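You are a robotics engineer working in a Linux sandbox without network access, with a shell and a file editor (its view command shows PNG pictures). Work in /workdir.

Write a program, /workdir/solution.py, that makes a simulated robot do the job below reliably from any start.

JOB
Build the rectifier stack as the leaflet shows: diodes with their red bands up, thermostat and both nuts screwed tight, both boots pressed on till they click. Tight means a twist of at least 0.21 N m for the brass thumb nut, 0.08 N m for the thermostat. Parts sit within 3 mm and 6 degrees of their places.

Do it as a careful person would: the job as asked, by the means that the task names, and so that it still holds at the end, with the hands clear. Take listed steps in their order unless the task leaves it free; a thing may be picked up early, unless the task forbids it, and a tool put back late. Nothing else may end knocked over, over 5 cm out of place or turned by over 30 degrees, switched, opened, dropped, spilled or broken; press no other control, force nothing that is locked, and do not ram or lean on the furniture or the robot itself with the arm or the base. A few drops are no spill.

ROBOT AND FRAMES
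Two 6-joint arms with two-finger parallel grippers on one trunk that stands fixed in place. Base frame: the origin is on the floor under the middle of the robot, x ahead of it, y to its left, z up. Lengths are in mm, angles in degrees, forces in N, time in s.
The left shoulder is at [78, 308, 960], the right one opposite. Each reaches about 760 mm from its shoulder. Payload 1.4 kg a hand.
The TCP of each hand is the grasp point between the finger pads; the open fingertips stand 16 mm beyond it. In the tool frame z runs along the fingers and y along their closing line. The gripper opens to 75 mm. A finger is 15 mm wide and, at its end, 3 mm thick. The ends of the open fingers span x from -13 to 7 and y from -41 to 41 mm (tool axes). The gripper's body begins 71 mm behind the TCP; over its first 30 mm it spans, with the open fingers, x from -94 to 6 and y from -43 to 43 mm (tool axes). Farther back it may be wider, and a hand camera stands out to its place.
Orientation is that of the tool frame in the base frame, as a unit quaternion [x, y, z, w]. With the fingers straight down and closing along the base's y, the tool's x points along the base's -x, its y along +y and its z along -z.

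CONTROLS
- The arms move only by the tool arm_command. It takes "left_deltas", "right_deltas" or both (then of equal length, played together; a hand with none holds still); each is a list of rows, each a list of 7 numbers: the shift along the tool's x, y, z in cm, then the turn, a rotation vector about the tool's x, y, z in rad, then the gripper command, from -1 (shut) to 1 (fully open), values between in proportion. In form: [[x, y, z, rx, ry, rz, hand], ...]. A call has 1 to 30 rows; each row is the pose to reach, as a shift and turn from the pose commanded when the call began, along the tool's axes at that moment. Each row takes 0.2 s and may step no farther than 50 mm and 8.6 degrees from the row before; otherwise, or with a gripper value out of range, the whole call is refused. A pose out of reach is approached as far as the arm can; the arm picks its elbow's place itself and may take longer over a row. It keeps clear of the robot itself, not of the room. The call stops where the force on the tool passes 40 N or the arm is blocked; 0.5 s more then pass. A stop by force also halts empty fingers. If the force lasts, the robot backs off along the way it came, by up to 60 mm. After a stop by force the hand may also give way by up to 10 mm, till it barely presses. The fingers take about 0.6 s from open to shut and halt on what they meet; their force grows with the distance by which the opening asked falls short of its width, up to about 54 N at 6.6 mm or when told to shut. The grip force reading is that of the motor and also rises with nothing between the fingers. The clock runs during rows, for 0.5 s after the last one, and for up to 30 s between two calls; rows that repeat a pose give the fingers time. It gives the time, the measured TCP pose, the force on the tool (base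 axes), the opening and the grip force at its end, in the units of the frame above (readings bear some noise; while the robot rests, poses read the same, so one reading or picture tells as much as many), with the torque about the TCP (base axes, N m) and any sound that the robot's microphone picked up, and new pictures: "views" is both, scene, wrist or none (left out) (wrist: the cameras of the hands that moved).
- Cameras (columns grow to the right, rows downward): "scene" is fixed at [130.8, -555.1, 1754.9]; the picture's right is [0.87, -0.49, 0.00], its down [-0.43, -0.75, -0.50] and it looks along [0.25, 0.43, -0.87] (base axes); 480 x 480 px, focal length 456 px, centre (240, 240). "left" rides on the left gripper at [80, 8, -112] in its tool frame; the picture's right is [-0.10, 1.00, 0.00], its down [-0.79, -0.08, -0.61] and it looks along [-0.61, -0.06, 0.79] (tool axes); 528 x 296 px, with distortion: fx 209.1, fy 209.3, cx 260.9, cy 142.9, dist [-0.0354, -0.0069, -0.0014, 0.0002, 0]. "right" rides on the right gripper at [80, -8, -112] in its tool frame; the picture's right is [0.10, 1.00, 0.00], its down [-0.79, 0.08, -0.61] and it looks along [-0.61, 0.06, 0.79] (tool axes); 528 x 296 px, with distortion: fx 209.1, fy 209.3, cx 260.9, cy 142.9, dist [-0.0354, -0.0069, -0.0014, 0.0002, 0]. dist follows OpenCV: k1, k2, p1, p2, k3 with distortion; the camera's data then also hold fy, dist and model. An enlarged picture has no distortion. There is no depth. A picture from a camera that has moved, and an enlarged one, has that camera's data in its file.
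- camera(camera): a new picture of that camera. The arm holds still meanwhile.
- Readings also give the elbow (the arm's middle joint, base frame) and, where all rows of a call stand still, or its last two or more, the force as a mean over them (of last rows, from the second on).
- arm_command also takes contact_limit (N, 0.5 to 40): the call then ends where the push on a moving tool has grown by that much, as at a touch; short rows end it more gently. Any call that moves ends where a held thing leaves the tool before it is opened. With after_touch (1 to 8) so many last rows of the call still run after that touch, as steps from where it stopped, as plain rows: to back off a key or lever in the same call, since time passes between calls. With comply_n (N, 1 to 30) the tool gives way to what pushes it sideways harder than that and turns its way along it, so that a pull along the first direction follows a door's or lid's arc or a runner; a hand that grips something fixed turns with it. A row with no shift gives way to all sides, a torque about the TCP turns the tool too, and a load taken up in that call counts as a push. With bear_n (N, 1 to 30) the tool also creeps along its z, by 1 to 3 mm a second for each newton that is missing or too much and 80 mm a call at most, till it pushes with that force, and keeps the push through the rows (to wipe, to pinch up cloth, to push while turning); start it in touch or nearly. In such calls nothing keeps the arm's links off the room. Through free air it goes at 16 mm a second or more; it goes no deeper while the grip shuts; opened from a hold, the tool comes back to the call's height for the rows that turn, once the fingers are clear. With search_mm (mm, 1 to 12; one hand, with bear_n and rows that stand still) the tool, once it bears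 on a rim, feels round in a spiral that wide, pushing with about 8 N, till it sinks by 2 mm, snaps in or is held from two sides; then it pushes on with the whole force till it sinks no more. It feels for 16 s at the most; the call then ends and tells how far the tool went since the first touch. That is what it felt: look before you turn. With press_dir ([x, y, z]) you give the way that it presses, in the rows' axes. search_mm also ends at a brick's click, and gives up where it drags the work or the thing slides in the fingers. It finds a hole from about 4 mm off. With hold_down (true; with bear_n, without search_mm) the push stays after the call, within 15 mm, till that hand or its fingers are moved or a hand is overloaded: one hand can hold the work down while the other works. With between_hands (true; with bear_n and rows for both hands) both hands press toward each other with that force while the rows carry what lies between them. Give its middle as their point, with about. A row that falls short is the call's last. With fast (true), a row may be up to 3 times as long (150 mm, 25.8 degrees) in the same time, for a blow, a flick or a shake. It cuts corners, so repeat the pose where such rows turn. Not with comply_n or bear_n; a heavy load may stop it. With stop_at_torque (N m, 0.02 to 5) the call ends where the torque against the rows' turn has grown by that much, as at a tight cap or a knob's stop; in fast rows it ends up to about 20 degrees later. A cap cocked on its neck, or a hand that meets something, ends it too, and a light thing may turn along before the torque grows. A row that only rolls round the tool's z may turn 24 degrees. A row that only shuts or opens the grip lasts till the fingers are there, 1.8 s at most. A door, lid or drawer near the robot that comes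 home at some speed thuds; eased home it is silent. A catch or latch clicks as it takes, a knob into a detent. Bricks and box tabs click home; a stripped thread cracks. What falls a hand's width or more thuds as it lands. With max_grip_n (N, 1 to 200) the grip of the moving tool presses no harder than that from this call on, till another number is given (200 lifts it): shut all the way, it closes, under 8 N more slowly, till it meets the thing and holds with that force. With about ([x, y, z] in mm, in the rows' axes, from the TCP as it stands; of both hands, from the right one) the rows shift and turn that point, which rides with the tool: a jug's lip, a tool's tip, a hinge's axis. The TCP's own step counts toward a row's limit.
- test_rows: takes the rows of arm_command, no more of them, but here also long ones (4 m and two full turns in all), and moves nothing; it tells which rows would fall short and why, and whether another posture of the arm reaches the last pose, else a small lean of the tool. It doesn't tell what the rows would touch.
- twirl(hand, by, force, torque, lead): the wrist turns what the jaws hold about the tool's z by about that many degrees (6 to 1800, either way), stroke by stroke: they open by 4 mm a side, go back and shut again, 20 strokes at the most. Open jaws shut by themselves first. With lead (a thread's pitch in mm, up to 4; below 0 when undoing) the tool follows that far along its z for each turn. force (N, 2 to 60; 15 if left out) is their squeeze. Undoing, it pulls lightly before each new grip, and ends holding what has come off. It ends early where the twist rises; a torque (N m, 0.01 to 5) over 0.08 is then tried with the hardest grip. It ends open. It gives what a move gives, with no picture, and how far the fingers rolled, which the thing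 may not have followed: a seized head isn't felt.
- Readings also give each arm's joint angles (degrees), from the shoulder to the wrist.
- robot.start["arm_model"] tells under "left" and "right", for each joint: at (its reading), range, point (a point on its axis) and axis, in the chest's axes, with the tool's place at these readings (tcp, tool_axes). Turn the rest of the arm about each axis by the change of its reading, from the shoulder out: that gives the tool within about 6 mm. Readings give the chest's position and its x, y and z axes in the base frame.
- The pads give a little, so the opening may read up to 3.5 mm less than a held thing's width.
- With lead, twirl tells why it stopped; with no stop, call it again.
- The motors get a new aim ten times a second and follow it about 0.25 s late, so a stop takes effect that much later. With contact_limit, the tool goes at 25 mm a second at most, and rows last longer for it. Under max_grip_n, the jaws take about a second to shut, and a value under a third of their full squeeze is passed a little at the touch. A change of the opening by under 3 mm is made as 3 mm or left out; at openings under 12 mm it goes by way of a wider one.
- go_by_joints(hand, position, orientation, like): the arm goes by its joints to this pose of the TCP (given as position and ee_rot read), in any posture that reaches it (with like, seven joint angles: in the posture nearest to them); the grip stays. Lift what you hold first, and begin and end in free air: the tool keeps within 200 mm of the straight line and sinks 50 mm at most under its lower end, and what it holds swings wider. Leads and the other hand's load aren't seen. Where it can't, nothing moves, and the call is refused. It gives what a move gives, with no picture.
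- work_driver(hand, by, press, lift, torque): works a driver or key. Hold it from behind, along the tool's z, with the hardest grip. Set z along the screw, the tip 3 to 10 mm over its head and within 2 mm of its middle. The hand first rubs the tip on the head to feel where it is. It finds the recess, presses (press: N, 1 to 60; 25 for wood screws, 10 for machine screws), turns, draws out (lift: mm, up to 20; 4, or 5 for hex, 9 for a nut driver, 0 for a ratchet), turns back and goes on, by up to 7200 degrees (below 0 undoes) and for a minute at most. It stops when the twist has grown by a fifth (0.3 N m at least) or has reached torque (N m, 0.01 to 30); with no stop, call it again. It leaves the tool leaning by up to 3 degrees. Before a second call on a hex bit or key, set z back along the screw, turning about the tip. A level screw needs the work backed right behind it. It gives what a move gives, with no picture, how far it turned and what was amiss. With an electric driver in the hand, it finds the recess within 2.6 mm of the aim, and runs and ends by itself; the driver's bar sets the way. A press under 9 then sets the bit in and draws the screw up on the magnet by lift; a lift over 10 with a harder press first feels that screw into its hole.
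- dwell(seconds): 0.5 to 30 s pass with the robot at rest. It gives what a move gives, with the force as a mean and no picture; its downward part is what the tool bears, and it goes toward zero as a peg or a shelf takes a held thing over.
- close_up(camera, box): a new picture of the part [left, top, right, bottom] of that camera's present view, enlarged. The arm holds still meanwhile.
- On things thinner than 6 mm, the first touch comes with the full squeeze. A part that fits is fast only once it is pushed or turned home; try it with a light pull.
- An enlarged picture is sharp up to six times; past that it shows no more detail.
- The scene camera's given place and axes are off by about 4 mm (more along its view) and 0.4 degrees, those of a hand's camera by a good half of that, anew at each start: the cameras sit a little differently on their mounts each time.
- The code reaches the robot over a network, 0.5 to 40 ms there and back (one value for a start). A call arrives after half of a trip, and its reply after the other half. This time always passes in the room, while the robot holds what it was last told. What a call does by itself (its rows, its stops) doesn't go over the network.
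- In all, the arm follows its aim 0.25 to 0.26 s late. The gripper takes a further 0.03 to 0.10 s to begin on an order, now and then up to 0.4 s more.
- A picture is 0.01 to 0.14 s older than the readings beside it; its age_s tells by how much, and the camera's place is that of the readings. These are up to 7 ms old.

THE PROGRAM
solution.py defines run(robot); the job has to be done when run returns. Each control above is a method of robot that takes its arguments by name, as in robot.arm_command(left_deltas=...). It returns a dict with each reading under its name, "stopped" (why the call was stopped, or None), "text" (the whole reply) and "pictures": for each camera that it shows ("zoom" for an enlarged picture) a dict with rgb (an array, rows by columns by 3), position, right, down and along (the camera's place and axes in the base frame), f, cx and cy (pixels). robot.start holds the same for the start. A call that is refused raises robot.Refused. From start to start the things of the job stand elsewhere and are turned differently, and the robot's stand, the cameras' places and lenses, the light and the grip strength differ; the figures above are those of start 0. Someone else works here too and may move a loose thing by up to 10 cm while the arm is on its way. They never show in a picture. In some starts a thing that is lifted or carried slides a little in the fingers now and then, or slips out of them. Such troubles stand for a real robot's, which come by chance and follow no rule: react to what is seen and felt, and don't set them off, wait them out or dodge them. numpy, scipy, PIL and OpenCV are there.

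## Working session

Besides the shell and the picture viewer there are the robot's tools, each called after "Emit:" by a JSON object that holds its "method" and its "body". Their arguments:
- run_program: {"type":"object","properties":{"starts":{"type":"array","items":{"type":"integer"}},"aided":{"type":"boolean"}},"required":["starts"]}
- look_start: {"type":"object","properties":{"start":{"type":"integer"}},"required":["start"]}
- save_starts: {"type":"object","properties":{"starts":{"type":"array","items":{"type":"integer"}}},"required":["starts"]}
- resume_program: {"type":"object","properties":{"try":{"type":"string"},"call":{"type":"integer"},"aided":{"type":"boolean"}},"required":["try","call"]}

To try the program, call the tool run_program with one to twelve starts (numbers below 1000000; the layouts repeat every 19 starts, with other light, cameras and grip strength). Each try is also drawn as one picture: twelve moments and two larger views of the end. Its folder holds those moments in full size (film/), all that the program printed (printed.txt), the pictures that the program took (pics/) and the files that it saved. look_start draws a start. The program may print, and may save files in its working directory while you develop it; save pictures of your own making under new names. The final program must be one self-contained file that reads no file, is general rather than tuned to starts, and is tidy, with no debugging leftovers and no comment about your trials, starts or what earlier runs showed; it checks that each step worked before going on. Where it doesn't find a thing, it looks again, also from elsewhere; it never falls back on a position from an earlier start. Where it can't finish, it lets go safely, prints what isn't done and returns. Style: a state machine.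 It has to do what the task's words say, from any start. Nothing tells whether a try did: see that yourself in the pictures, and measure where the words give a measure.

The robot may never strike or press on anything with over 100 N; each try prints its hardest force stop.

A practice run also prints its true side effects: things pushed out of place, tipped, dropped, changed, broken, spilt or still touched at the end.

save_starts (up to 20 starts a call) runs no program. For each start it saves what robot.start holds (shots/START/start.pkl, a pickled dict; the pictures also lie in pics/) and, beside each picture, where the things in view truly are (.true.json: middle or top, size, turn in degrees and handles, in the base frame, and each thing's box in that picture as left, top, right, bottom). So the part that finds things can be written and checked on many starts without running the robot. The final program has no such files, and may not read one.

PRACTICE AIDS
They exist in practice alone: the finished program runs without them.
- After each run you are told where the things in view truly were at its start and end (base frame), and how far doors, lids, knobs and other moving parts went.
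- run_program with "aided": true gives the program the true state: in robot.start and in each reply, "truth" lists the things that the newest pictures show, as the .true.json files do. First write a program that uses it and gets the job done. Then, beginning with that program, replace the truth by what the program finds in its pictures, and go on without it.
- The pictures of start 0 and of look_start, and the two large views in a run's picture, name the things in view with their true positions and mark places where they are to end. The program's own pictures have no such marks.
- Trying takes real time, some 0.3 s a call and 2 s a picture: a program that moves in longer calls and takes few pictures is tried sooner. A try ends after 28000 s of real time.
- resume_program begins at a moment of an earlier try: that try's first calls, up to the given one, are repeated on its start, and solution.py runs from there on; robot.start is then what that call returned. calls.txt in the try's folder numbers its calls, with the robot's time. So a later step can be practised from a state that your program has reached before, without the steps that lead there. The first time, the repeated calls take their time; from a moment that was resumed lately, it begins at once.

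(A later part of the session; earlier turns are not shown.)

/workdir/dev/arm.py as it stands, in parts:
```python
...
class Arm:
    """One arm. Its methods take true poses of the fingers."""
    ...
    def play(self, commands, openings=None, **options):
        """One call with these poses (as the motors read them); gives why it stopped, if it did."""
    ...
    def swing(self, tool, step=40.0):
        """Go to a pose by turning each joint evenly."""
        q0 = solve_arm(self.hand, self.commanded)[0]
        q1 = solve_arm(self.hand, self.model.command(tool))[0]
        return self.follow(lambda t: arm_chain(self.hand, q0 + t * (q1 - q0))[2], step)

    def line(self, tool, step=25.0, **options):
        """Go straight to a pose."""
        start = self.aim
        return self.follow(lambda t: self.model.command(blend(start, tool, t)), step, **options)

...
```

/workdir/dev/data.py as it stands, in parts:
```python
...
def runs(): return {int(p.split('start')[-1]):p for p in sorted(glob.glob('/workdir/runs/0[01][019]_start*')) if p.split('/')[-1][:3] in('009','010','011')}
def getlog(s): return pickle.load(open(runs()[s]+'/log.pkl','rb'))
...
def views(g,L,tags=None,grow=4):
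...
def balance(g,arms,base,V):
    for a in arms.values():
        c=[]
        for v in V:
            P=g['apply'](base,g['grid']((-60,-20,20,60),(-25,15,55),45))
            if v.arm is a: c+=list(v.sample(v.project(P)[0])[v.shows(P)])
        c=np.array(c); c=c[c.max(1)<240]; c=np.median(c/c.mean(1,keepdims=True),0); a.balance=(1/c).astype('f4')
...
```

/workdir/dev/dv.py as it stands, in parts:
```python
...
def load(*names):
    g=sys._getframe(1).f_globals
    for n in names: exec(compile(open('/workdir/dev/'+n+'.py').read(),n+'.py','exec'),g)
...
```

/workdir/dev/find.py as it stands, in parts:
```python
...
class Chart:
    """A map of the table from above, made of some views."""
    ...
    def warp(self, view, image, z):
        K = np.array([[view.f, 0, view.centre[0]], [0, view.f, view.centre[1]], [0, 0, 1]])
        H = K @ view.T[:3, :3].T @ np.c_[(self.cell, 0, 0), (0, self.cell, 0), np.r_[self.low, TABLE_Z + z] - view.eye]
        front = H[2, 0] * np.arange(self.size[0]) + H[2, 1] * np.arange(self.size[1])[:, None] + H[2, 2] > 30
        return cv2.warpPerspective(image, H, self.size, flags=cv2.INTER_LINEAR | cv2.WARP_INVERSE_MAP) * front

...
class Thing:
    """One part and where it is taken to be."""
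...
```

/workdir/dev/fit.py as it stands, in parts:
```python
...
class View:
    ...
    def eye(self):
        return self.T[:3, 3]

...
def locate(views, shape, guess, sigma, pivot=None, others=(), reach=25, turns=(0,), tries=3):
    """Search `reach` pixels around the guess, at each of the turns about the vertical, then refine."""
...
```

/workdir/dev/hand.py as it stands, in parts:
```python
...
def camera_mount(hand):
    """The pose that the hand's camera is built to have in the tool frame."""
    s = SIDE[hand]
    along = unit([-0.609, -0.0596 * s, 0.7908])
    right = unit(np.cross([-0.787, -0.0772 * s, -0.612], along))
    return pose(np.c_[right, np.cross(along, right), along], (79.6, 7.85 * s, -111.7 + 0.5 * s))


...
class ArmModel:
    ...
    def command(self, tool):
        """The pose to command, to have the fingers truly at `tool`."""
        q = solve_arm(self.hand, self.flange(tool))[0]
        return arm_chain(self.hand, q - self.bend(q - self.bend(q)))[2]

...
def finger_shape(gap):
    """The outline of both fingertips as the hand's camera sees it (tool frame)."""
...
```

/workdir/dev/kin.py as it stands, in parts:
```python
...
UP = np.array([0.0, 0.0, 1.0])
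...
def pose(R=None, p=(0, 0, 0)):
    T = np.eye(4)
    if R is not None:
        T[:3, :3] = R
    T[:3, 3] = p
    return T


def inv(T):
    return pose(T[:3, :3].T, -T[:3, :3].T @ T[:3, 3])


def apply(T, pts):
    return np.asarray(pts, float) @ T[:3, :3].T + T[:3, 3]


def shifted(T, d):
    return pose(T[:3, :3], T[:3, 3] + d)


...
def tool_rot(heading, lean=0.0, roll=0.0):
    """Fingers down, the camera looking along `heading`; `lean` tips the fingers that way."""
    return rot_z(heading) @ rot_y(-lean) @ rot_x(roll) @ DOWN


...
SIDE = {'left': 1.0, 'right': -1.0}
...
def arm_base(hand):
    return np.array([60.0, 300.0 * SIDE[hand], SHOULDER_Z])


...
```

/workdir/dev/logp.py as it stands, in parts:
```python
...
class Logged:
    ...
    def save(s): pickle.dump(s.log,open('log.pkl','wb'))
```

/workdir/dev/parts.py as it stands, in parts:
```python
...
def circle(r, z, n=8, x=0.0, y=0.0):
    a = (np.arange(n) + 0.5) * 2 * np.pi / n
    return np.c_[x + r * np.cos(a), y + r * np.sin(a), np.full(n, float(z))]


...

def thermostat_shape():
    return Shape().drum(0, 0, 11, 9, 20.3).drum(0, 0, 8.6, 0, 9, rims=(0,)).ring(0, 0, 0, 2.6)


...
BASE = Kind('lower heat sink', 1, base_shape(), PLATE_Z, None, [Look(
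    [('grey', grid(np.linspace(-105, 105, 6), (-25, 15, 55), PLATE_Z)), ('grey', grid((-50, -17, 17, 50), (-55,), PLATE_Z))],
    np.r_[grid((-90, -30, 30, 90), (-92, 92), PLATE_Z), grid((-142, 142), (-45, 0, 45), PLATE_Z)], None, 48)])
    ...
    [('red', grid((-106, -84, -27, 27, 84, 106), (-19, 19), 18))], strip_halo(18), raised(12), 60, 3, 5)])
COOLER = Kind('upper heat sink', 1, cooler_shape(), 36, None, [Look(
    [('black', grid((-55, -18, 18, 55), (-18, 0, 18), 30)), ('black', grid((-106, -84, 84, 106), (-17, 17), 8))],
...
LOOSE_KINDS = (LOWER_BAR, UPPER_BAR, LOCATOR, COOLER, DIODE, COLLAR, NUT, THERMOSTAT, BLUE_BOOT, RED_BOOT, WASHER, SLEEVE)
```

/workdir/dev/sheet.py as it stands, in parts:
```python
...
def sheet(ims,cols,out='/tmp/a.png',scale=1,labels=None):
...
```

```bash
cd /workdir/dev; cat find.py calviews.py e5.py logp.py
```

```text
# ------------------------------------------------------------ finding parts


def ramp(x, a, b):
    return np.clip((x - a) / (b - a), 0, 1)


def colour_map(view, colour):
    """How well each pixel has the named colour, from 0 to 1."""
    if colour not in view.colours:
        if 'hsv' not in view.colours:
            view.colours['hsv'] = cv2.split(cv2.cvtColor(view.smooth * view.arm.balance / 255, cv2.COLOR_RGB2HSV))
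        h, s, v = view.colours['hsv']

        def hue(middle, half, fade=5):
            return ramp(np.abs((h - middle + 180) % 360 - 180), half + fade, half)

        def white():
            size = int(view.f / 12) | 1
            low = v * (1 - s)
            return ramp(s, 0.34, 0.22) * ramp(cv2.morphologyEx(low, cv2.MORPH_TOPHAT, np.ones((size, size))), 0.07, 0.25)

        view.colours[colour] = {
            'green': lambda: hue(140, 25, 20) * ramp(s, 0.1, 0.25),
            'red': lambda: hue(1, 11) * ramp(s, 0.2, 0.36),
            'copper': lambda: np.maximum(hue(26, 9) * ramp(s, 0.4, 0.55), hue(42, 22) * ramp(v, 0.88, 0.96)),
            'orange': lambda: hue(25, 10) * ramp(s, 0.55, 0.68),
            'brass': lambda: hue(50, 13) * ramp(s + ramp(v, 0.85, 1) * 0.25, 0.25, 0.4),
            'blue': lambda: hue(222, 15, 10) * ramp(s, 0.35, 0.48),
            'purple': lambda: hue(273, 18, 10) * ramp(s, 0.18, 0.32),
            'slate': lambda: hue(228, 25, 25) * ramp(s, 0.04, 0.12) * ramp(s, 0.55, 0.42),
            'grey': lambda: ramp(s, 0.24, 0.14) * ramp(v, 0.25, 0.38),
            'pale': lambda: ramp(s, 0.36, 0.22) * ramp(v, 0.15, 0.28),
            'black': lambda: ramp(v, 0.42, 0.28) * ramp(v * s, 0.12, 0.07),
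            'white': white,
        }[colour]().astype(np.float32)
    return view.colours[colour]


class Chart:
    """A map of the table from above, made of some views."""

    def __init__(self, views, low, high, cell, others=()):
        self.views, self.low, self.cell = views, np.asarray(low, float), cell
        self.size = tuple(int(n) for n in np.ceil((np.asarray(high) - self.low) / cell))
        self.layers = {}
        coarse = (self.size[0] // 3 + 1, self.size[1] // 3 + 1)
        xs, ys = ((np.arange(n) + 0.5) * full / n * cell for n, full in zip(coarse, self.size))
        pts = np.stack([*np.meshgrid(xs + low[0], ys + low[1]), np.full(coarse[::-1], TABLE_Z + 12)], -1).reshape(-1, 3)
        self.weights = []
        for view in views:
            ray = pts - view.eye
            distance = np.linalg.norm(ray, axis=1)
            weight = (-ray[:, 2] / distance) ** 3 * (min(view.f, 400) / distance) ** 2
            for shape, T in others:
                weight[shape.hides(apply(inv(T), view.eye), apply(inv(T), pts), 3.0)] = 0
            self.weights.append(cv2.resize(weight.reshape(coarse[::-1]).astype(np.float32), self.size))

    def warp(self, view, image, z):
        K = np.array([[view.f, 0, view.centre[0]], [0, view.f, view.centre[1]], [0, 0, 1]])
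        H = K @ view.T[:3, :3].T @ np.c_[(self.cell, 0, 0), (0, self.cell, 0), np.r_[self.low, TABLE_Z + z] - view.eye]
        front = H[2, 0] * np.arange(self.size[0]) + H[2, 1] * np.arange(self.size[1])[:, None] + H[2, 2] > 30
        return cv2.warpPerspective(image, H, self.size, flags=cv2.INTER_LINEAR | cv2.WARP_INVERSE_MAP) * front

    def layer(self, colour, z):
        """The share of the views that show the colour at that height; None gives their total weight."""
        key = (colour, 4 * round(z / 4))
        if key not in self.layers:
            total = np.zeros(self.size[::-1], np.float32)
            for view, weight in zip(self.views, self.weights):
                clear = (~view.blocked).astype(np.float32)
                total += weight * self.warp(view, clear * colour_map(view, colour) if colour else clear, key[1])
            self.layers[key] = total if colour is None else total / (self.layer(None, z) + 1e-3)
        return self.layers[key]

    def share(self, colour, marks):
        """For each cell, the mean of the colour over the marks laid out from that cell."""
        pad = int(np.abs(marks[:, :2]).max() / self.cell) + 2
        total, padded = 0, {}
        for x, y, z in marks:
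            if z not in padded:
                padded[z] = np.pad(self.layer(colour, z), pad)
            i, j = pad + round(y / self.cell), pad + round(x / self.cell)
            total = total + padded[z][i:i + self.size[1], j:j + self.size[0]]
        return total / len(marks)

    def candidates(self, look, count):
        """Where on the table the look matches best: (score, pose of the look's frame)."""
        best, best_turn = np.zeros(self.size[::-1], np.float32), np.zeros(self.size[::-1])
        for turn in np.arange(look.turns) * 2 * np.pi / look.turns:
            R = rot_z(turn).T
            score = look_score(look, lambda colour, marks: self.share(colour, marks @ R))
            best_turn[score > best] = turn
            best = np.maximum(best, score)
        best = cv2.GaussianBlur(best, (0, 0), 0.8)
        span = int(0.8 * np.linalg.norm(look.halo[:, :2], axis=1).min() / self.cell)
        tops = np.argwhere((best >= cv2.dilate(best, np.ones((2 * span + 1,) * 2))) & (best > 0.1))
        tops = tops[np.argsort(-best[tops[:, 0], tops[:, 1]])[:count]]
        return [(best[i, j], pose(rot_z(best_turn[i, j]), np.r_[self.low + self.cell * np.array([j, i]), TABLE_Z]))
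                for i, j in tops]


def look_score(look, share):
    """A look's match from 0 to 1, given a measure of each colour over marks."""
    core = sum(np.sqrt(share(colour, marks) + 1e-4) for colour, marks in look.marks) / len(look.marks)
    return core ** 2 * (1 - share(look.marks[0][0], look.halo)) * (0.5 + 0.5 * share('green', look.halo))


class Thing:
    """One part and where it is taken to be."""

    def __init__(self, kind, T, quality=0.0):
        self.kind, self.T, self.quality = kind, T, quality
        self.built = False

    @property
    def lying(self):
        return self.T[2, 2] < 0.7

    @property
    def middle(self):
        return apply(self.T, [0, 0, self.kind.height / 2])

    @property
    def look(self):
        return min(self.kind.looks, key=lambda look: abs(look.rest[2, 2] - self.T[2, 2]))

    def clearance(self, pts):
        return self.kind.shape.distance(apply(inv(self.T), pts))


def settled(kind, T):
    """The same pose with a round part's spin taken out."""
    if kind.radius is None:
        return T
    axis = T[:3, 2]
    x = np.array([1.0, 0, 0]) if abs(axis[2]) > 0.7 else -UP
    x = unit(x - axis * (x @ axis))
    return pose(np.c_[x, np.cross(axis, x), axis], T[:3, 3])


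def colour_score(views, look, T, others=()):
    """How well the views show the look's colours on a part at pose T."""
    frame = T @ inv(look.rest)

    def share(colour, marks):
        pts, values = apply(frame, marks), [0.4]
        for view in views:
            ok = view.shows(pts) & ~hidden(view, pts, others)
            values += list(view.sample(view.project(pts)[0], colour_map(view, colour))[ok])
        return np.average(values, weights=[0.5] + [1] * (len(values) - 1))

    return look_score(look, share)


def best_views(views, pts, others, count):
    """The views that show the points largest and from above."""
    def worth(view):
        ray = pts.mean(0) - view.eye
        seen = (view.shows(pts) & ~hidden(view, pts, others)).mean()
        return seen ** 2 * view.f / np.linalg.norm(ray) * np.sqrt(max(-unit(ray)[2], 0))

    ranked = sorted(((worth(view), k) for k, view in enumerate(views)), reverse=True)
    return [views[k] for w, k in ranked[:count] if w > 0.3 * ranked[0][0]]


def fit_thing(views, kind, look, frame, others, shift=5.0, turns=(0,)):
    """Fit a part that rests near `frame` in the look's way, from each of the turns about the vertical."""
    pts = apply(frame, np.vstack([look.halo * (0.7, 0.7, 1)] + [marks for _, marks in look.marks]))
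    views = best_views(views, pts, others, 4)
    if not views:
        return None
    pivot = apply(frame @ look.rest, [0, 0, kind.height / 2])
    spin = 15 if look.rest[2, 2] < 0.5 else 4
    sigma = [shift, shift, look.lift + 1, look.tilt, look.tilt, spin]
    reach = int(np.clip(1.6 * shift * views[0].f / np.linalg.norm(pivot - views[0].eye), 4, 60))
    fits = [locate(views, kind.shape, frame @ pose(rot_z(np.radians(turn))) @ look.rest, sigma, pivot, others, reach, tries=2)
            for turn in turns]
    fit = max(fits, key=lambda f: f.merit)
    T = settled(kind, fit.T)
    return Thing(kind, T, np.sqrt(max(fit.merit, 0) * colour_score(views, look, T, others)))


def overlaps(thing, others):
    inner = thing.middle + np.r_[circle(0.5 * (thing.kind.radius or 20), 0, 4), [[0, 0, 0]]]
    for other in others:
        pts = np.c_[inner[:, :2], np.full(len(inner), other.middle[2])]
        reach = 2 if thing.kind.radius and other.kind.radius else 0.6 * max(other.kind.height, 12)
        if (other.clearance(pts) < reach).mean() > 0.5:
            return True
    return False


def find_things(views, wanted, known, low, high):
    """Find the wanted parts ({kind: how many}) between two corners of the table, beside the known ones."""
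    found, charts = [], {}
    tall = [(thing.kind.shape, thing.T) for thing in known if thing.kind is BASE]
    for long_parts in (True, False):
        options = []
        for kind, count in wanted.items():
            if count == 0 or (kind.radius is None) != long_parts:
                continue
            if long_parts not in charts:
                charts[long_parts] = Chart(views, low, high, 4 if long_parts else 2.5, tall)
            for look in kind.looks:
                tried = 0
                for score, frame in charts[long_parts].candidates(look, 12):
                    if score < 0.2 or tried > count + 1 or overlaps(Thing(kind, frame @ look.rest), known + found):
                        continue
                    tried += 1
                    turns = (0, 60, 120, 180, 240, 300) if look.rest[2, 2] < 0.5 else (0,)
                    options.append(fit_thing(views, kind, look, frame, tall, turns=turns))
        for thing in sorted(filter(None, options), key=lambda thing: -thing.quality):
            have = sum(other.kind is thing.kind for other in found)
            if thing.quality > 0.42 and have < wanted[thing.kind] and not overlaps(thing, known + found):
                found.append(thing)
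        OPT.extend(options)
    return found
OPT=[]


def base_view_poses(arm, base, rng):
    """Tool poses, well above everything, from which the camera sees most of the base's top."""
    top = apply(base, [0, 0, PLATE_Z])
    marks = apply(base, [(x, y, PLATE_Z) for x in np.linspace(-120, 120, 7) for y in (-70, -25, 25, 70)])
    bearing = np.arctan2(*(top - arm_base(arm.hand))[1::-1])
    found = []
    for _ in range(2500):
        R = tool_rot(bearing + rng.uniform(-1.9, 1.9), rng.uniform(-0.45, 0.9), rng.uniform(-0.5, 0.5))
        ray = R @ arm.model.mount[:3, :3] @ unit([rng.uniform(-0.45, 0.45), rng.uniform(-0.42, -0.2), 1])
        distance = rng.uniform(230, 480)
        T = pose(R, top - distance * ray - R @ arm.model.mount[:3, 3])
        x, y, z = T[:3, 3]
        if z < 895 or ray[2] > -0.5 or not 230 < x < 600 or y * arm.side < -160 or arm.model.slack(T) < 8:
            continue
        if apply(T, arm.model.mount[:3, 3])[2] < 950:
            continue
        c = apply(inv(T @ arm.model.mount), marks)
        u, v = c[:, 0] / c[:, 2], c[:, 1] / c[:, 2]
        seen = (np.abs(u) < 1.0) & (v > -0.6) & (v < 0.25) & (np.abs(u) > 0.6 * (v + 0.2))
        if seen.mean() > 0.85:
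            blur = distance / 300 / -ray[2]
            found.append((T, np.diag((blur * np.r_[[0.4] * 3, np.radians([0.15] * 3)]) ** 2)))
        if len(found) == 90:
            break
    return found

def run(robot):
    robot=Logged(robot)
    try:
        arms={h:Arm(robot,h) for h in SIDE}
        t0=time.process_time()
        for a in arms.values():
            a.opening=0; a.swing(polar_pose(a.hand,72,260,1000))
        sink=[t for t in robot.start['truth'] if t['name']=='lower heat sink'][0]
        cal=Calibration({h:a.model for h,a in arms.items()},pose(rot_z(np.radians(sink['yaw'])),(*sink['centre'][:2],730)))
        shape=base_shape(); rng=np.random.default_rng(1)
        for h,a in arms.items():
            robot.tag='near'
            for az in (50,20,-10,-40):
                a.swing(polar_pose(h,az,250,1000)); a.picture(grow=4)
            robot.tag='cal'; out=[]
            C=base_view_poses(a,cal.base,rng)
            for k in range(9):
                if not C: break
                i=int(np.argmax([cal.gain(h,T,n) for T,n in C])); T,_=C.pop(i)
                st=a.swing(T)
                if st: print(st)
                sg=cal.doubt(h,a.read())
                pts=apply(cal.base,[(x,y,z) for x in (-120,120) for y in (-70,70) for z in (0,45)]+[(-97,0,110),(97,0,110)])
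                v=a.picture(pts,margin=10+2*sg[:3].max(),grow=4)
                reach=int(np.clip(2.5*min(sg[:3].max(),25)*v.f/np.linalg.norm(v.eye-cal.top()),6,80))
                f=locate([v],shape,cal.base,np.minimum(2*sg,[40]*3+[8]*3),cal.top(),reach=reach,turns=(0,) if sg[5]<1 else (-6,-3,0,3,6))
                e=np.linalg.norm(apply(f.T,[0,0,45])-cal.top())
                out.append('%.2f/%.1f'%(f.share,e))
                if f.share>.6: cal.add(h,v,f)
            print(h,len(C),*out)
            robot.tag='far'
            for az in (-44,-22,0,22,44):
                a.swing(polar_pose(h,az,425,960,7)); a.picture(grow=4)
            robot.tag='finger'
            a.swing(polar_pose(h,0,300,940,-10))
            for g in (20,70):
                a.grip(g); a.picture(apply(a.tool,[(6,-45,16),(6,45,16),(6,0,-15)]))
            a.opening=0; a.swing(polar_pose(h,72,260,1000))
        robot.note('cal',({h:a.model.x for h,a in arms.items()},cal.base,cal.sightings))
        print('cpu',round(time.process_time()-t0))
    finally: robot.save()

import pickle, time
class Logged:
    def __init__(s,r): s._r=r; s.start=r.start; s.Refused=r.Refused; s.log=[('start',{},r.start,'')]; s.tag=''
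    def __getattr__(s,n):
        f=getattr(s._r,n)
        def g(**k):
            r=f(**k); s.log.append((n,k,r,s.tag)); return r
        return g
    def note(s,what,x): s.log.append(('note',what,x,s.tag))
    def save(s): pickle.dump(s.log,open('log.pkl','wb'))
```

```bash
cd /workdir/dev; cat data.py t_find.py fake.py dv.py sheet.py mk.sh; ls; ls ../start0/pics ../shots
```

```text
from dv import *
def runs(): return {int(p.split('start')[-1]):p for p in sorted(glob.glob('/workdir/runs/0[01][019]_start*')) if p.split('/')[-1][:3] in('009','010','011')}
def getlog(s): return pickle.load(open(runs()[s]+'/log.pkl','rb'))
def truths(L):
    T=[]
    for e in L:
        if e[0]=='note': continue
        for t in e[2].get('truth',[]) or []:
            if not any(u['name']==t['name'] and np.linalg.norm(np.subtract(u['centre'],t['centre']))<6 for u in T): T.append(t)
    return T
class Dummy: pass
def views(g,L,tags=None,grow=4):
    r=Dummy(); r.start=L[0][2]; arms={h:g['Arm'](r,h) for h in g['SIDE']}
    note=[e for e in L if e[0]=='note'][-1][2]
    for h in arms: arms[h].model.x=note[0][h]
    out=[]
    for e in L[1:]:
        if e[0]=='arm_command':
            for a in arms.values(): a.reply=e[2]
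        if e[0]=='close_up' and (tags is None or e[3] in tags):
            a=arms[e[1]['camera']]; v=a.view_of(e[2]['pictures']['zoom'],grow); v.tag=e[3]; v.gap=a.gap; out.append(v)
    return arms,note[1],out
def balance(g,arms,base,V):
    for a in arms.values():
        c=[]
        for v in V:
            P=g['apply'](base,g['grid']((-60,-20,20,60),(-25,15,55),45))
            if v.arm is a: c+=list(v.sample(v.project(P)[0])[v.shows(P)])
        c=np.array(c); c=c[c.max(1)<240]; c=np.median(c/c.mean(1,keepdims=True),0); a.balance=(1/c).astype('f4')
NAMES={'lower bus bar':'lower bar','upper bus bar':'upper bar','diode locator':'locator','disc diode':'diode','stud sleeve':'sleeve','insulating collar':'collar','thrust washer':'washer','blue terminal boot':'blue boot','red terminal boot':'red boot','brass thumb nut':'nut'}
from data import *
import time
load('kin','fit','parts','hand','arm','find')
A=pickle.load(open('truths.pkl','rb')); out={}; W={}; CL={}
for s in range(19):
    arms,base,V=views(globals(),getlog(s)); balance(globals(),arms,base,V)
    sk=[t for t in A[s] if t['name']=='lower heat sink'][0]
    G=base@inv(pose(rot_z(np.radians(sk['yaw'])),(*sk['centre'][:2],730)))
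    V=[v for v in V if v.tag in('near','far')]; t0=time.process_time(); OPT.clear()
    F=find_things(V,{k:k.count for k in LOOSE_KINDS},[Thing(BASE,base)],(140,-860),(900,860))
    W[s]=[(t.kind.name,inv(G)@t.T) for t in F]+[(BASE.name,inv(G)@base)]
    ch=Chart(V,(100,-860),(900,860),4); CL[s]=(ch.layer('green',0),ch.layer('green',12),ch.layer(None,0),[(t.kind.name,t.T) for t in F]+[(BASE.name,base)],{h:a.model.x for h,a in arms.items()})
    for k in LOOSE_KINDS:
        f=[t for t in F if t.kind is k]
        rest=[o.quality for o in OPT if o and o.kind is k and not overlaps(o,F)]
        out.setdefault(k.name,[]).append((min(t.quality for t in f) if len(f)==k.count else 0,max(rest+[0])))
pickle.dump(W,open('layouts.pkl','wb')); pickle.dump(CL,open('worlds.pkl','wb'))
for n,r in out.items():
    r=np.array(r); print(n[:10].ljust(10),'worst',np.sort(r[:,0])[:3],'best false',np.sort(r[:,1])[-2:],'least lead',(r[:,0]-r[:,1]).min().round(2))
# kinematic stand-in: checks rows and limits, returns blank pictures
import pickle,numpy as np
class Fake:
    class Refused(Exception): pass
    def __init__(s,g,start,truth=None):
        s.g=g; s.start=dict(pickle.load(open(f'/workdir/shots/{start}/start.pkl','rb')))
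        import json; d=json.load(open(f'/workdir/shots/{start}/pics/000_scene.true.json')); s.start['truth']=d if isinstance(d,list) else d['things']
        s.st=dict(s.start); s.n=0
        s.T={h:g['pose'](g['Rotation'].from_quat(s.st[h+'_ee_rot']).as_matrix(),s.st[h+'_position']) for h in g['SIDE']}
    def arm_command(s,**k):
        g=s.g; s.n+=1
        for h in g['SIDE']:
            if h+'_deltas' not in k: continue
            rows=k[h+'_deltas']; assert len(rows)<=30; last=s.T[h]
            for r in rows:
                T=s.T[h]@g['pose'](g['rot'](r[3:6]),np.array(r[:3])*10); d,a=g['apart'](last,T); assert d<50 and a<8.6,(d,a); last=T
                if g['slack'](h,T)<0 or T[2,3]<860: print('limit',h,T[:3,3].round(),g['slack'](h,T))
            s.T[h]=T; s.st[h+'_position']=T[:3,3].tolist(); s.st[h+'_ee_rot']=g['Rotation'].from_matrix(T[:3,:3]).as_quat().tolist(); s.st[h+'_finger_gap']=(r[6]+1)*37.5
        return dict(s.st)
    def close_up(s,camera,box):
        C=s.T[camera]@s.g['camera_mount'](camera); k=528/(box[2]-box[0]); s.n+=1
        return dict(pictures=dict(zoom=dict(rgb=np.zeros((296,528,3),'u1'),position=C[:3,3],right=C[:3,0],down=C[:3,1],along=C[:3,2],f=209*k,cx=(260.9-box[0])*k,cy=(142.9-box[1])*k)))
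import pickle,cv2,glob,sys,os,json
import numpy as np
np.set_printoptions(precision=2,suppress=True,linewidth=180)
from sheet import sheet
def load(*names):
    g=sys._getframe(1).f_globals
    for n in names: exec(compile(open('/workdir/dev/'+n+'.py').read(),n+'.py','exec'),g)
def campose(p):
    R=np.c_[p['right'],p['down'],p['along']]; u,_,vt=np.linalg.svd(R)
    T=np.eye(4);T[:3,:3]=u@vt;T[:3,3]=p['position'];return T
def draw(view,items,k=2,ve=None):
    im=cv2.resize(view.rgb,None,fx=k,fy=k,interpolation=cv2.INTER_CUBIC)
    b=cv2.resize(view.blocked.astype('u1'),None,fx=k,fy=k,interpolation=cv2.INTER_NEAREST)
    cs,_=cv2.findContours(b,cv2.RETR_LIST,cv2.CHAIN_APPROX_NONE); cv2.drawContours(im,cs,-1,(90,90,255),1)
    cols=[(255,255,0),(0,255,255),(255,0,255),(255,255,255)]
    for i,px in enumerate(items):
        for u,v in (px+.5)*k-.5: cv2.circle(im,(int(round(u*16)),int(round(v*16))),12,cols[i%4],-1,cv2.LINE_AA,4)
    return im
import sys,glob
from PIL import Image, ImageDraw
def sheet(ims,cols,out='/tmp/a.png',scale=1,labels=None):
    ims=[Image.open(i) if isinstance(i,str) else (i if isinstance(i,Image.Image) else Image.fromarray(i)) for i in ims]
    w=int(max(i.width for i in ims)*scale);h=int(max(i.height for i in ims)*scale)
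    W=Image.new('RGB',(w*cols,h*((len(ims)+cols-1)//cols)))
    for k,i in enumerate(ims):
        i=i.convert('RGB').resize((int(i.width*scale),int(i.height*scale)),Image.LANCZOS)
        if labels: ImageDraw.Draw(i).text((3,3),str(labels[k]),fill=(255,255,0))
        W.paste(i,((k%cols)*w,(k//cols)*h))
    W.save(out)
if __name__=='__main__':
    sheet(sys.argv[3:],int(sys.argv[1]),scale=float(sys.argv[2]),labels=[f.split('/')[-1] for f in sys.argv[3:]])
#!/bin/bash
cd /workdir/dev; cat "$@" > /workdir/solution.py
arm.py
c1.py
c2.py
c3.py
c4.py
calviews.py
data.py
dimfit.py
dv.py
e1.py
e2.py
e3.py
e4.py
e5.py
exp_lib.py
fake.py
find.py
fit.py
hand.py
kin.py
kin0.py
kin_old.py
layouts.pkl
logp.py
m1.py
mk.sh
parts.py
parts0.py
sheet.py
t1.py
t2.py
t_find.py
t_kin.py
truths.pkl
worlds.pkl
../shots:
0
1
10
11
12
13
14
15
16
17
18
19
2
3
32
38
4
5
6
7
8
9

../start0/pics:
000_left.json
000_left.png
000_right.json
000_right.png
000_scene.json
000_scene.png
```

Emit:
{"method": "look_start", "body": {"start": 2}}

```text
time: 0.0
left_position: [304.8, 384.9, 962.4]
left_ee_rot: [-0.001, 1.0, 0.005, -0.001]
left_force: [-0.3, 0.5, 1.1]
left_wrist_torque: [-0.02, -0.04, -0.03]
left_finger_gap: 75.1
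left_grip_force: 0.1
left_joint angles: [-16.2, 6.4, 0.0, 101.9, 71.7, 90.5, -16.1]
left_elbow: [108.0, 313.9, 1222.0]
right_position: [356.4, -271.5, 964.1]
right_ee_rot: [0.0, 1.0, 0.001, 0.0]
right_force: [-0.4, -0.6, -0.1]
right_wrist_torque: [-0.01, 0.0, 0.02]
right_finger_gap: 75.1
right_grip_force: 0.1
right_joint angles: [4.7, 15.3, 0.0, 90.8, 73.9, 89.9, 4.7]
right_elbow: [148.9, -293.1, 1214.9]
chest position: [-0.2, -0.0, 960.0]
chest axes: [[1.0, -0.0004, 0.0], [0.0004, 1.0, 0.0], [0.0, 0.0, 1.0]]
pictures: runs/012_start2/pics/000_scene.png, runs/012_start2/pics/000_right.png, runs/012_start2/pics/000_left.png
```

View /workdir/runs/012_start2/pics/000_scene.png

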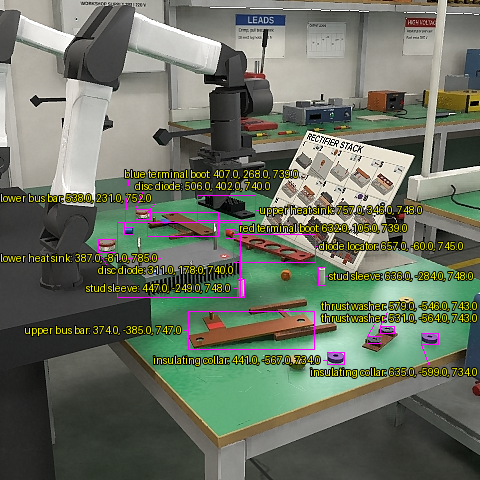

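```bash
cd /workdir/dev; cat > t_lay.py <<'E'
from data import *
load('kin','fit','parts','hand','arm','find')
W=pickle.load(open('layouts.pkl','rb'))
K={k.name:k for k in LOOSE_KINDS+(BASE,)}
col={'lower bar':(80,80,255),'upper bar':(255,120,60),'locator':(200,0,0),'upper heat sink':(30,30,30),'diode':(255,80,80),'collar':(160,60,220),'nut':(220,190,40),'thermostat':(255,140,0),'blue boot':(0,0,255),'red boot':(255,0,0),'washer':(120,130,170),'sleeve':(255,255,255),'lower heat sink':(170,170,170)}
ims=[]
for s in range(19):
    sc=0.36; im=np.full((int(800*sc),int(1500*sc),3),(60,130,80),'u1')
    def px(p): return np.c_[(750-p[:,1])*sc,(800-p[:,0])*sc]
    for h in SIDE:
        c=px(arm_base(h)[None])[0].astype(int)
        for r in (490,650): cv2.circle(im,tuple(map(int,c)),int(r*sc),(90,170,110),1)
    for n,T in W[s]:
        sh=K[n].shape
        for b in sh.boxes:
            P=apply(T,[(b[0],b[1],b[5]),(b[3],b[1],b[5]),(b[3],b[4],b[5]),(b[0],b[4],b[5])])
            cv2.fillConvexPoly(im,(px(P)*16).astype('i4'),col[n],cv2.LINE_AA,4)
        for x,y,r,z0,z1 in sh.drums:
            P=apply(T,np.r_[circle(r,z0,12,x,y),circle(r,z1,12,x,y)])
            cv2.fillConvexPoly(im,cv2.convexHull((px(P)*16).astype('i4')),col[n] if K[n].radius else (0,0,0),cv2.LINE_AA,4)
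    cv2.putText(im,str(s),(4,20),0,.7,(255,255,0),2); ims.append(im)
sheet(ims[:12],3,'/tmp/a.png'); sheet(ims[12:],3,'/tmp/b.png')
E
python3 t_lay.py
```

```text
(no output)
```

View /tmp/a.png

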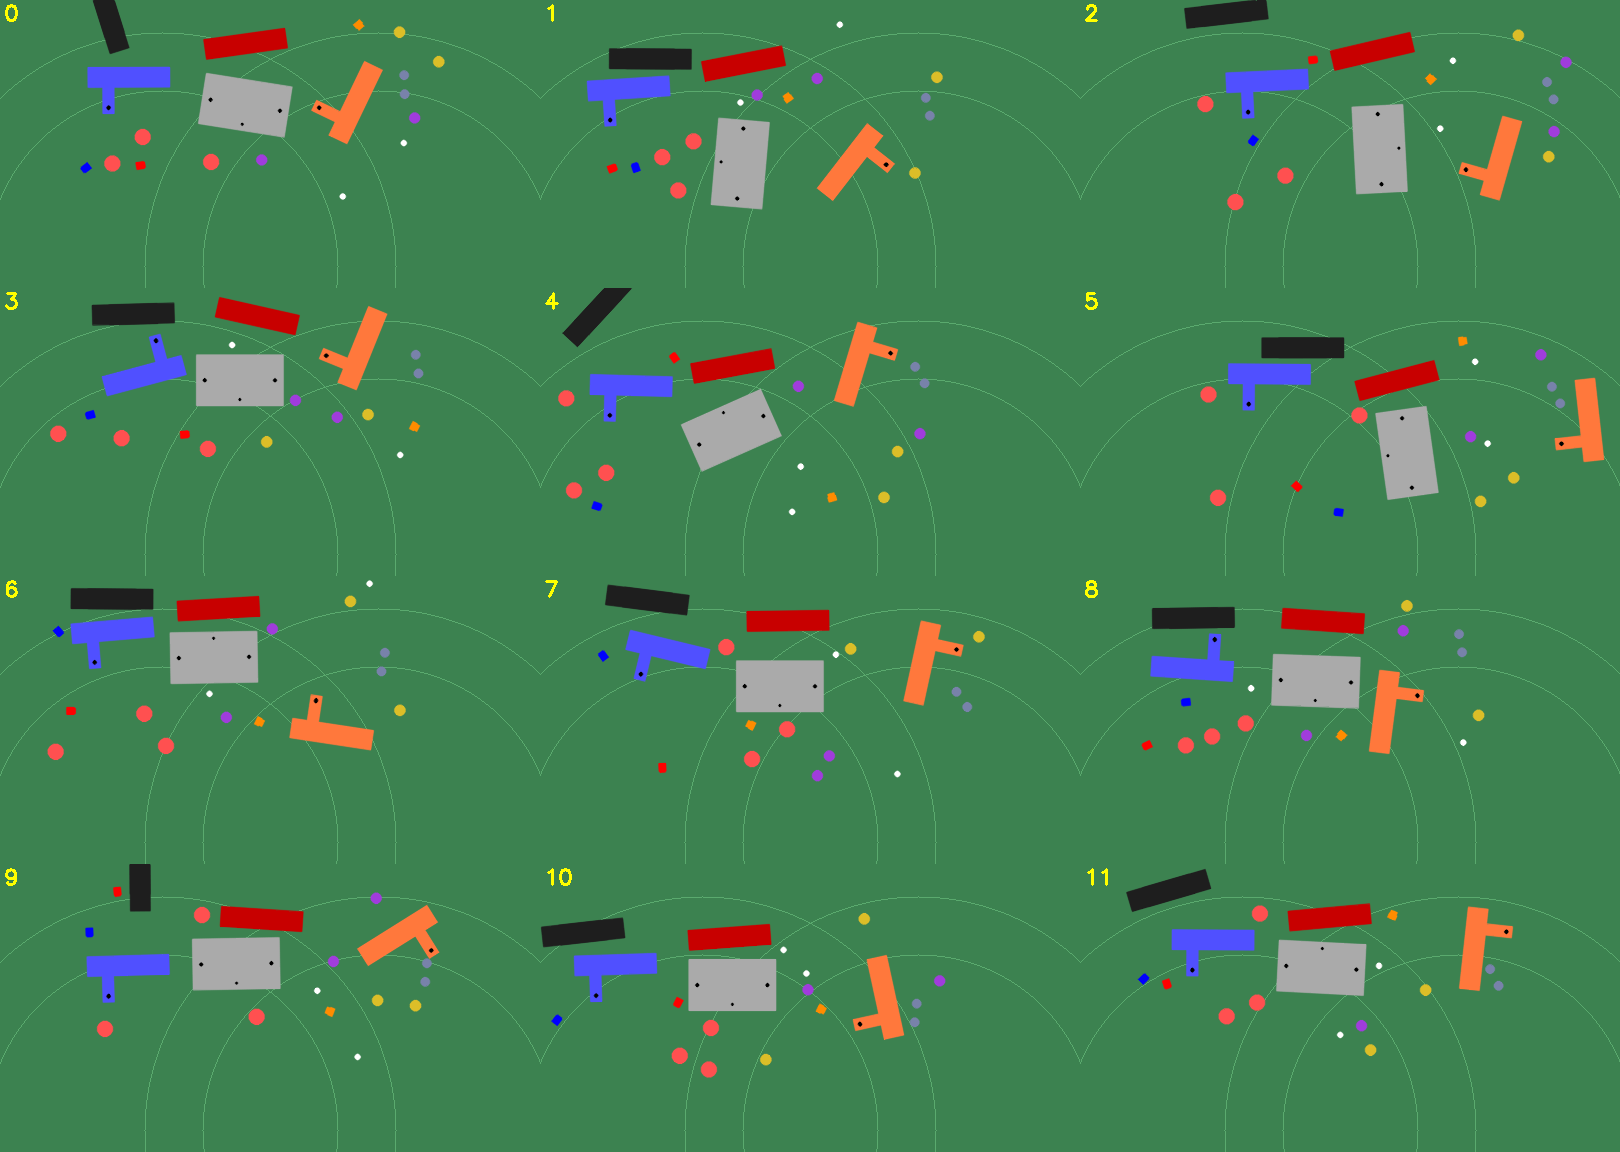

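View /tmp/b.png

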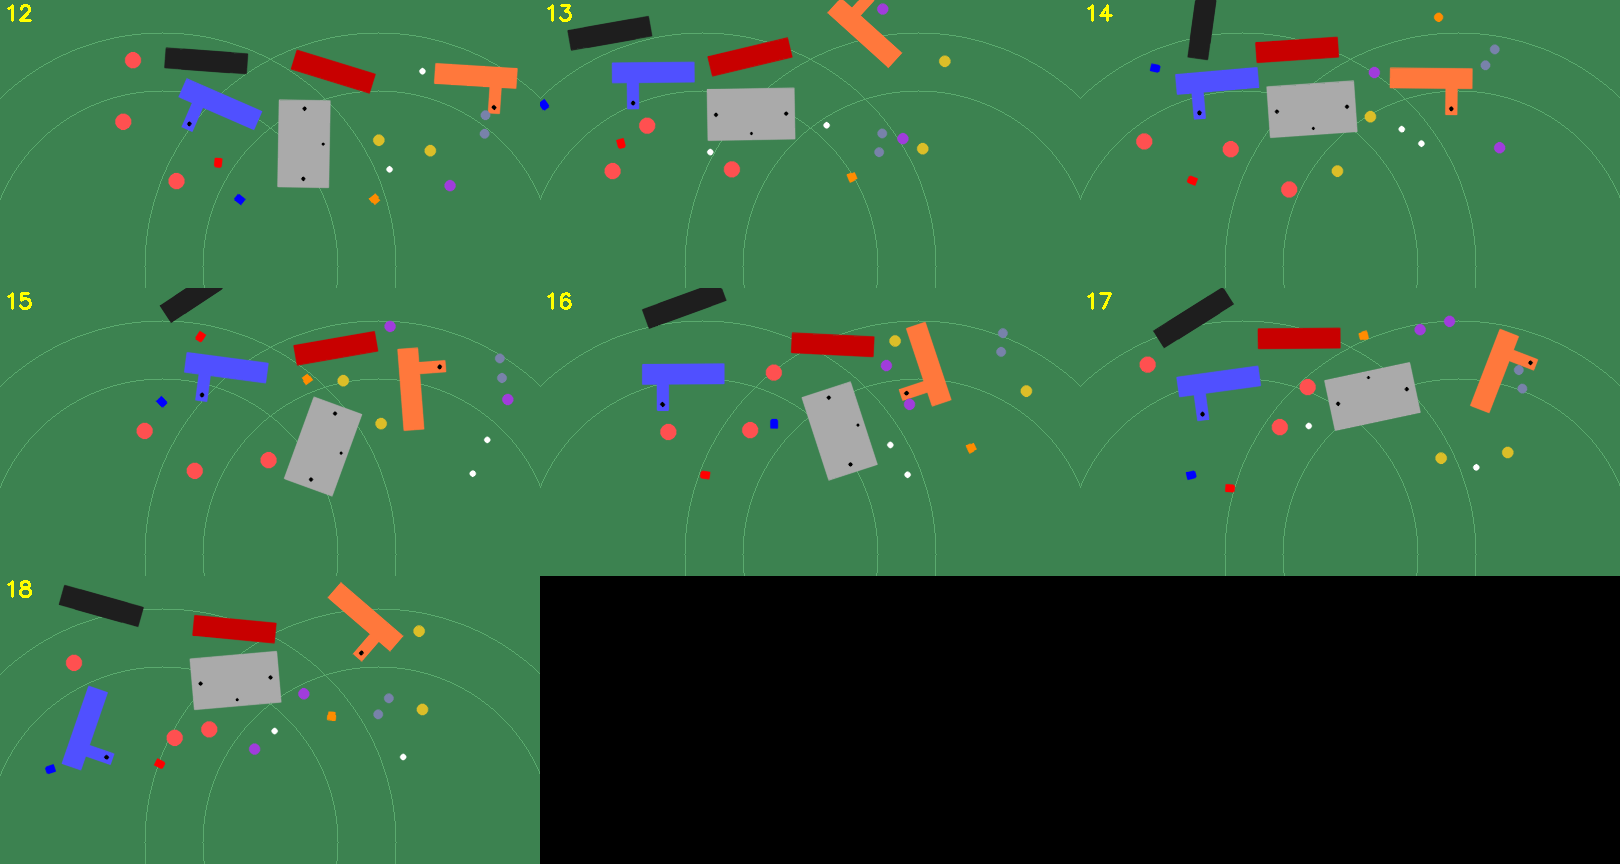

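```bash
cd /workdir/dev; cat > t_map.py <<'E'
from data import *
load('kin','fit','parts','hand','arm','find')
ims=[]
for s in map(int,sys.argv[1:]):
    arms,base,V=views(globals(),getlog(s)); balance(globals(),arms,base,V)
    V=[v for v in V if v.tag in('near','far')]
    ch=Chart(V,(100,-860),(950,860),1.1)
    best=np.zeros(ch.size[::-1],'f4'); im=np.zeros(ch.size[::-1]+(3,),'u1')
    for v,w in zip(V,ch.weights):
        ww=w*ch.warp(v,(~v.blocked).astype('f4'),8); c=np.stack([ch.warp(v,np.ascontiguousarray(v.rgb[...,k]),8) for k in range(3)],-1)
        m=ww>best; im[m]=c[m]; best[m]=ww[m]
    ims.append(np.ascontiguousarray(im.transpose(1,0,2)[::-1,::-1]))
sheet(ims,1)
E
python3 t_map.py 2 16; tail -5 ../runs/010_start2/calls.txt | cut -c1-200; wc -l ../runs/010_start2/calls.txt
```

```text
86 148.2 s arm_command
87 148.2 s close_up
88 149.8 s arm_command
89 149.8 s close_up
90 153.1 s arm_command
90 ../runs/010_start2/calls.txt
```

View /tmp/a.png

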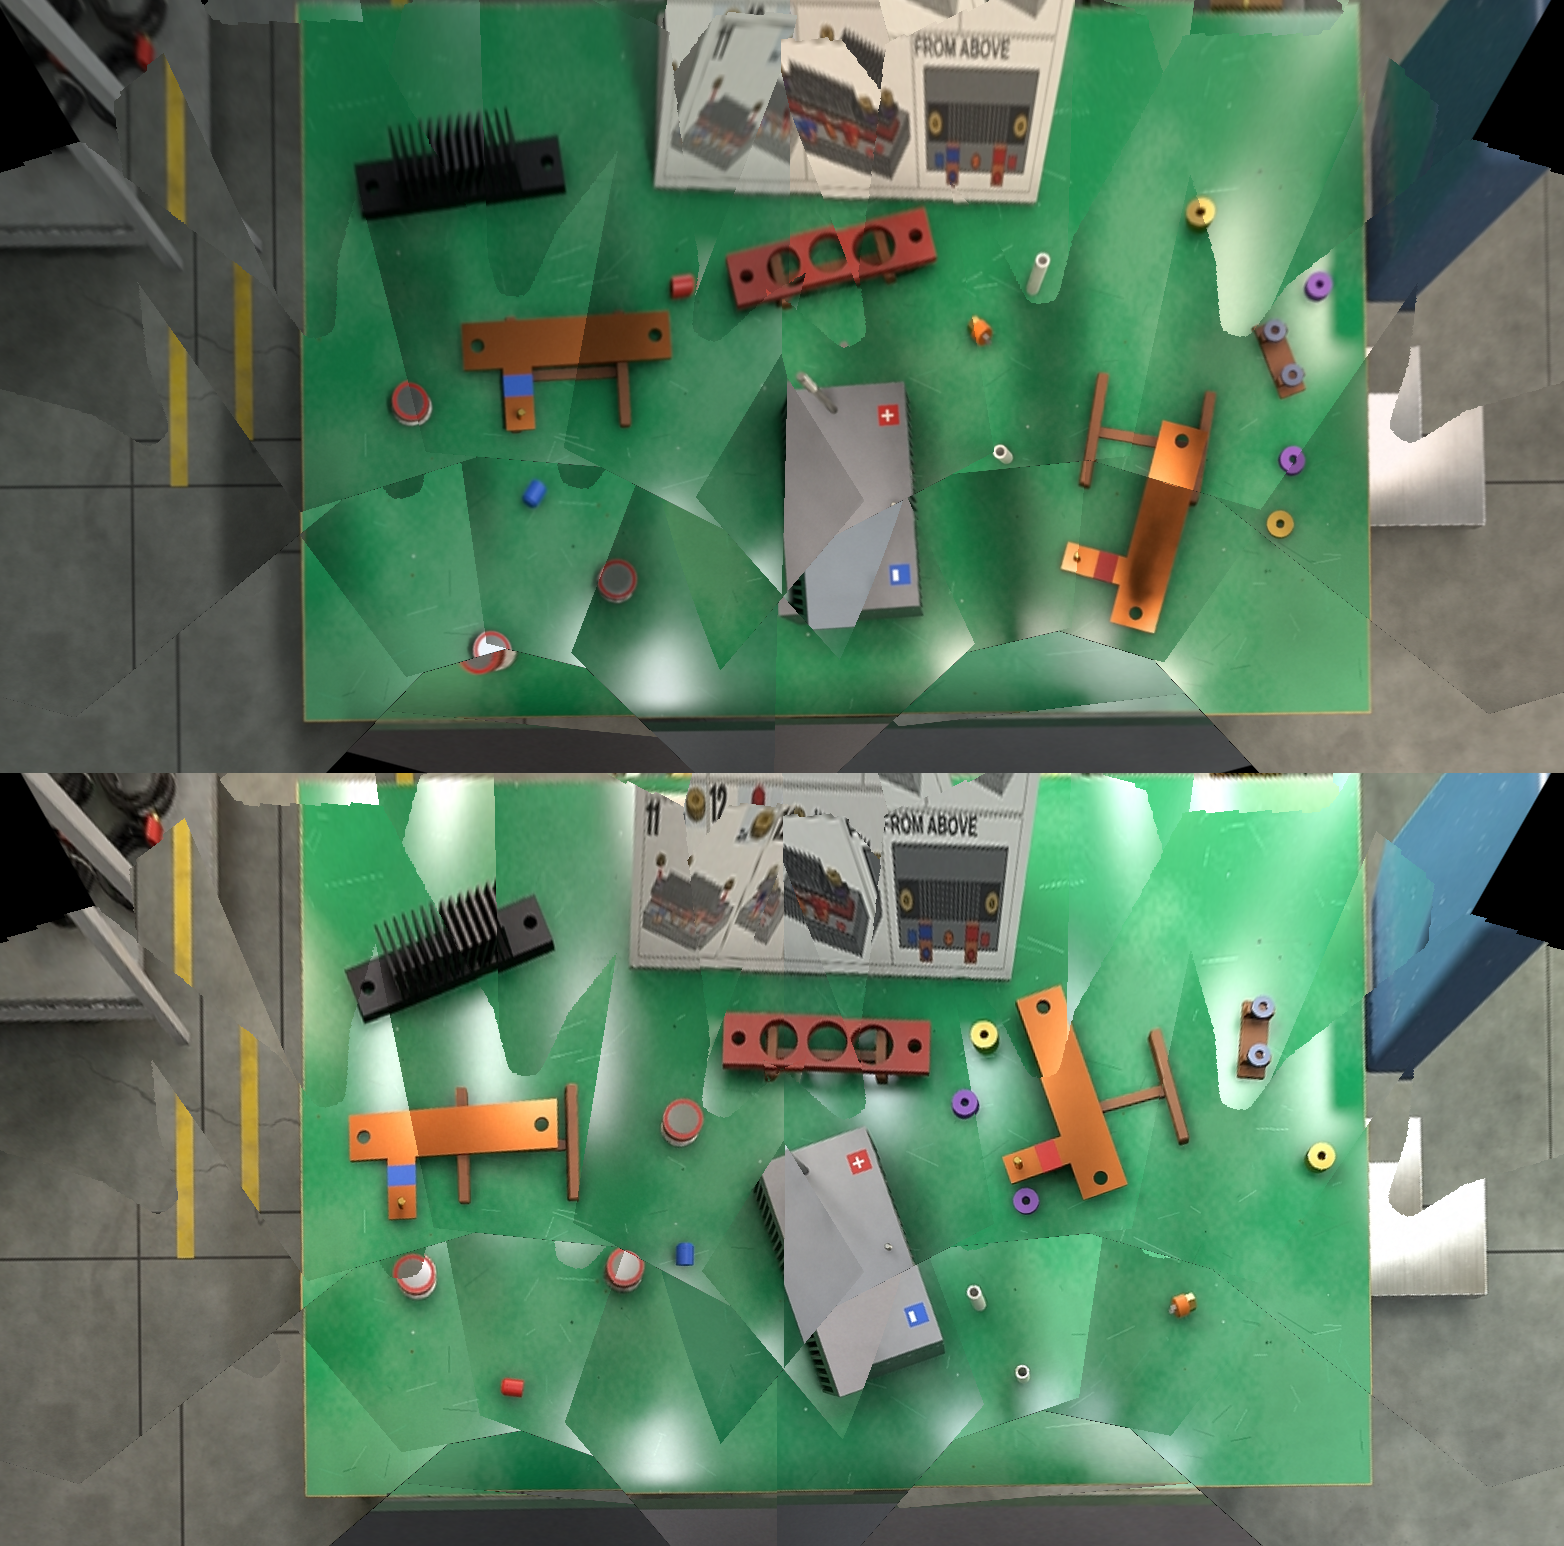

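```bash
cd /workdir/dev; cat > mkstate.py <<'E'
from data import *
load('kin','fit','parts','hand','arm','find')
CL=pickle.load(open('worlds.pkl','rb')); out={}
for s in range(19):
    L=getlog(s); arms,base,V=views(globals(),L); balance(globals(),arms,base,V); F={}
    for h,a in arms.items():
        vs=[v for v in V if v.tag=='finger' and v.arm is a]
        for v in vs: v.T=camera_mount(h); v.blocked[:]=False
        f=locate(vs,{v:finger_shape(v.gap) for v in vs},np.eye(4),[3,3,3,.2,.2,.2],np.array([6,0,10.]),reach=24)
        F[h]=inv(camera_mount(h))@f.T
    out[s]=dict(x={h:a.model.x for h,a in arms.items()},fingers=F,balance={h:a.balance for h,a in arms.items()},things=CL[s][3],
        lens={h:{k:v for k,v in L[0][2]['pictures'][h].items()} for h in arms},calls=len([e for e in L[1:] if e[0]!='note']),run=runs()[s].split('/')[-1])
    print(s,out[s]['run'],out[s]['calls'],end='; ')
pickle.dump(out,open('states.pkl','wb'))
E
python3 mkstate.py
cat > xlib.py <<'E'

import pickle, time
KINDS={k.name:k for k in LOOSE_KINDS+(BASE,)}
def setup(robot,s):
    st=pickle.load(open('/workdir/dev/states.pkl','rb'))[s]
    robot.start=dict(robot.start); robot.start['pictures']=st['lens']
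    arms={h:Arm(robot,h) for h in SIDE}
    for h,a in arms.items():
        a.model.x=st['x'][h]; a.model.fingers=st['fingers'][h]; a.balance=st['balance'][h]
    things=[Thing(KINDS[n],T) for n,T in st['things']]
    return arms,things
def pick_of(things,kind,near=None):
    c=[t for t in things if t.kind is kind]
    return c[0] if near is None else min(c,key=lambda t:np.linalg.norm(t.T[:2,3]-near))
def bearing(a,p): return np.arctan2(*(p-arm_base(a.hand))[1::-1])
def tip_pose(p,heading,lean,depth=13.):
    R=tool_rot(heading,np.radians(lean)); return pose(R,p-R@[0,0,depth])
def travel(a,T,z=900):
    A=a.aim
    if A[2,3]<z-5: a.line(shifted(A,UP*(z-A[2,3])))
    a.swing(shifted(T,UP*max(z-T[2,3],0)))
    if T[2,3]<z: a.line(T)
def P(*x):
    print(*[np.round(v,1).tolist() if isinstance(v,(np.ndarray,list,float,np.floating)) else v for v in x])
def say(a,tag):
    r=a.reply; P(tag,'tip',apply(a.tool,[0,0,16]),'F',a.force,'gap',a.gap,'gf',r[a.hand+'_grip_force'],r['stopped'],r.get('sound',''))
E
cat > x1.py <<'E'

def run(robot):
    robot=Logged(robot)
    try:
        arms,things=setup(robot,2); a=arms['right']; base=pick_of(things,BASE)
        a.opening=0
        for p in (apply(base.T,[0,-20,45]),np.array([300.,-300,730])):
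            T=tip_pose(p,bearing(a,p),0,16)
            travel(a,shifted(T,UP*15)); say(a,'above')
            a.line(shifted(T,-UP*5),step=3,contact_limit=4); say(a,'touch')
            print(a.reply['text'][-400:]) if p[2]>740 else None
            for d in (3,1,0,-1,-2,-4,-7,-10):
                a.play([a.model.command(shifted(T,UP*d))]*3); say(a,d)
            a.line(shifted(T,UP*30)); say(a,'up')
        print(list(a.reply))
    finally: robot.save()
E
./mk.sh kin.py fit.py parts.py hand.py arm.py find.py logp.py xlib.py x1.py
```

```text
0 009_start0 90; 1 010_start1 90; 2 010_start2 90; 3 010_start3 89; 4 010_start4 92; 5 010_start5 91; 6 010_start6 89; 7 010_start7 89; 8 010_start8 88; 9 010_start9 89; 10 011_start10 91; 11 011_start11 87; 12 011_start12 89; 13 009_start13 88; 14 011_start14 89; 15 011_start15 90; 16 011_start16 89; 17 011_start17 88; 18 011_start18 90; 
```

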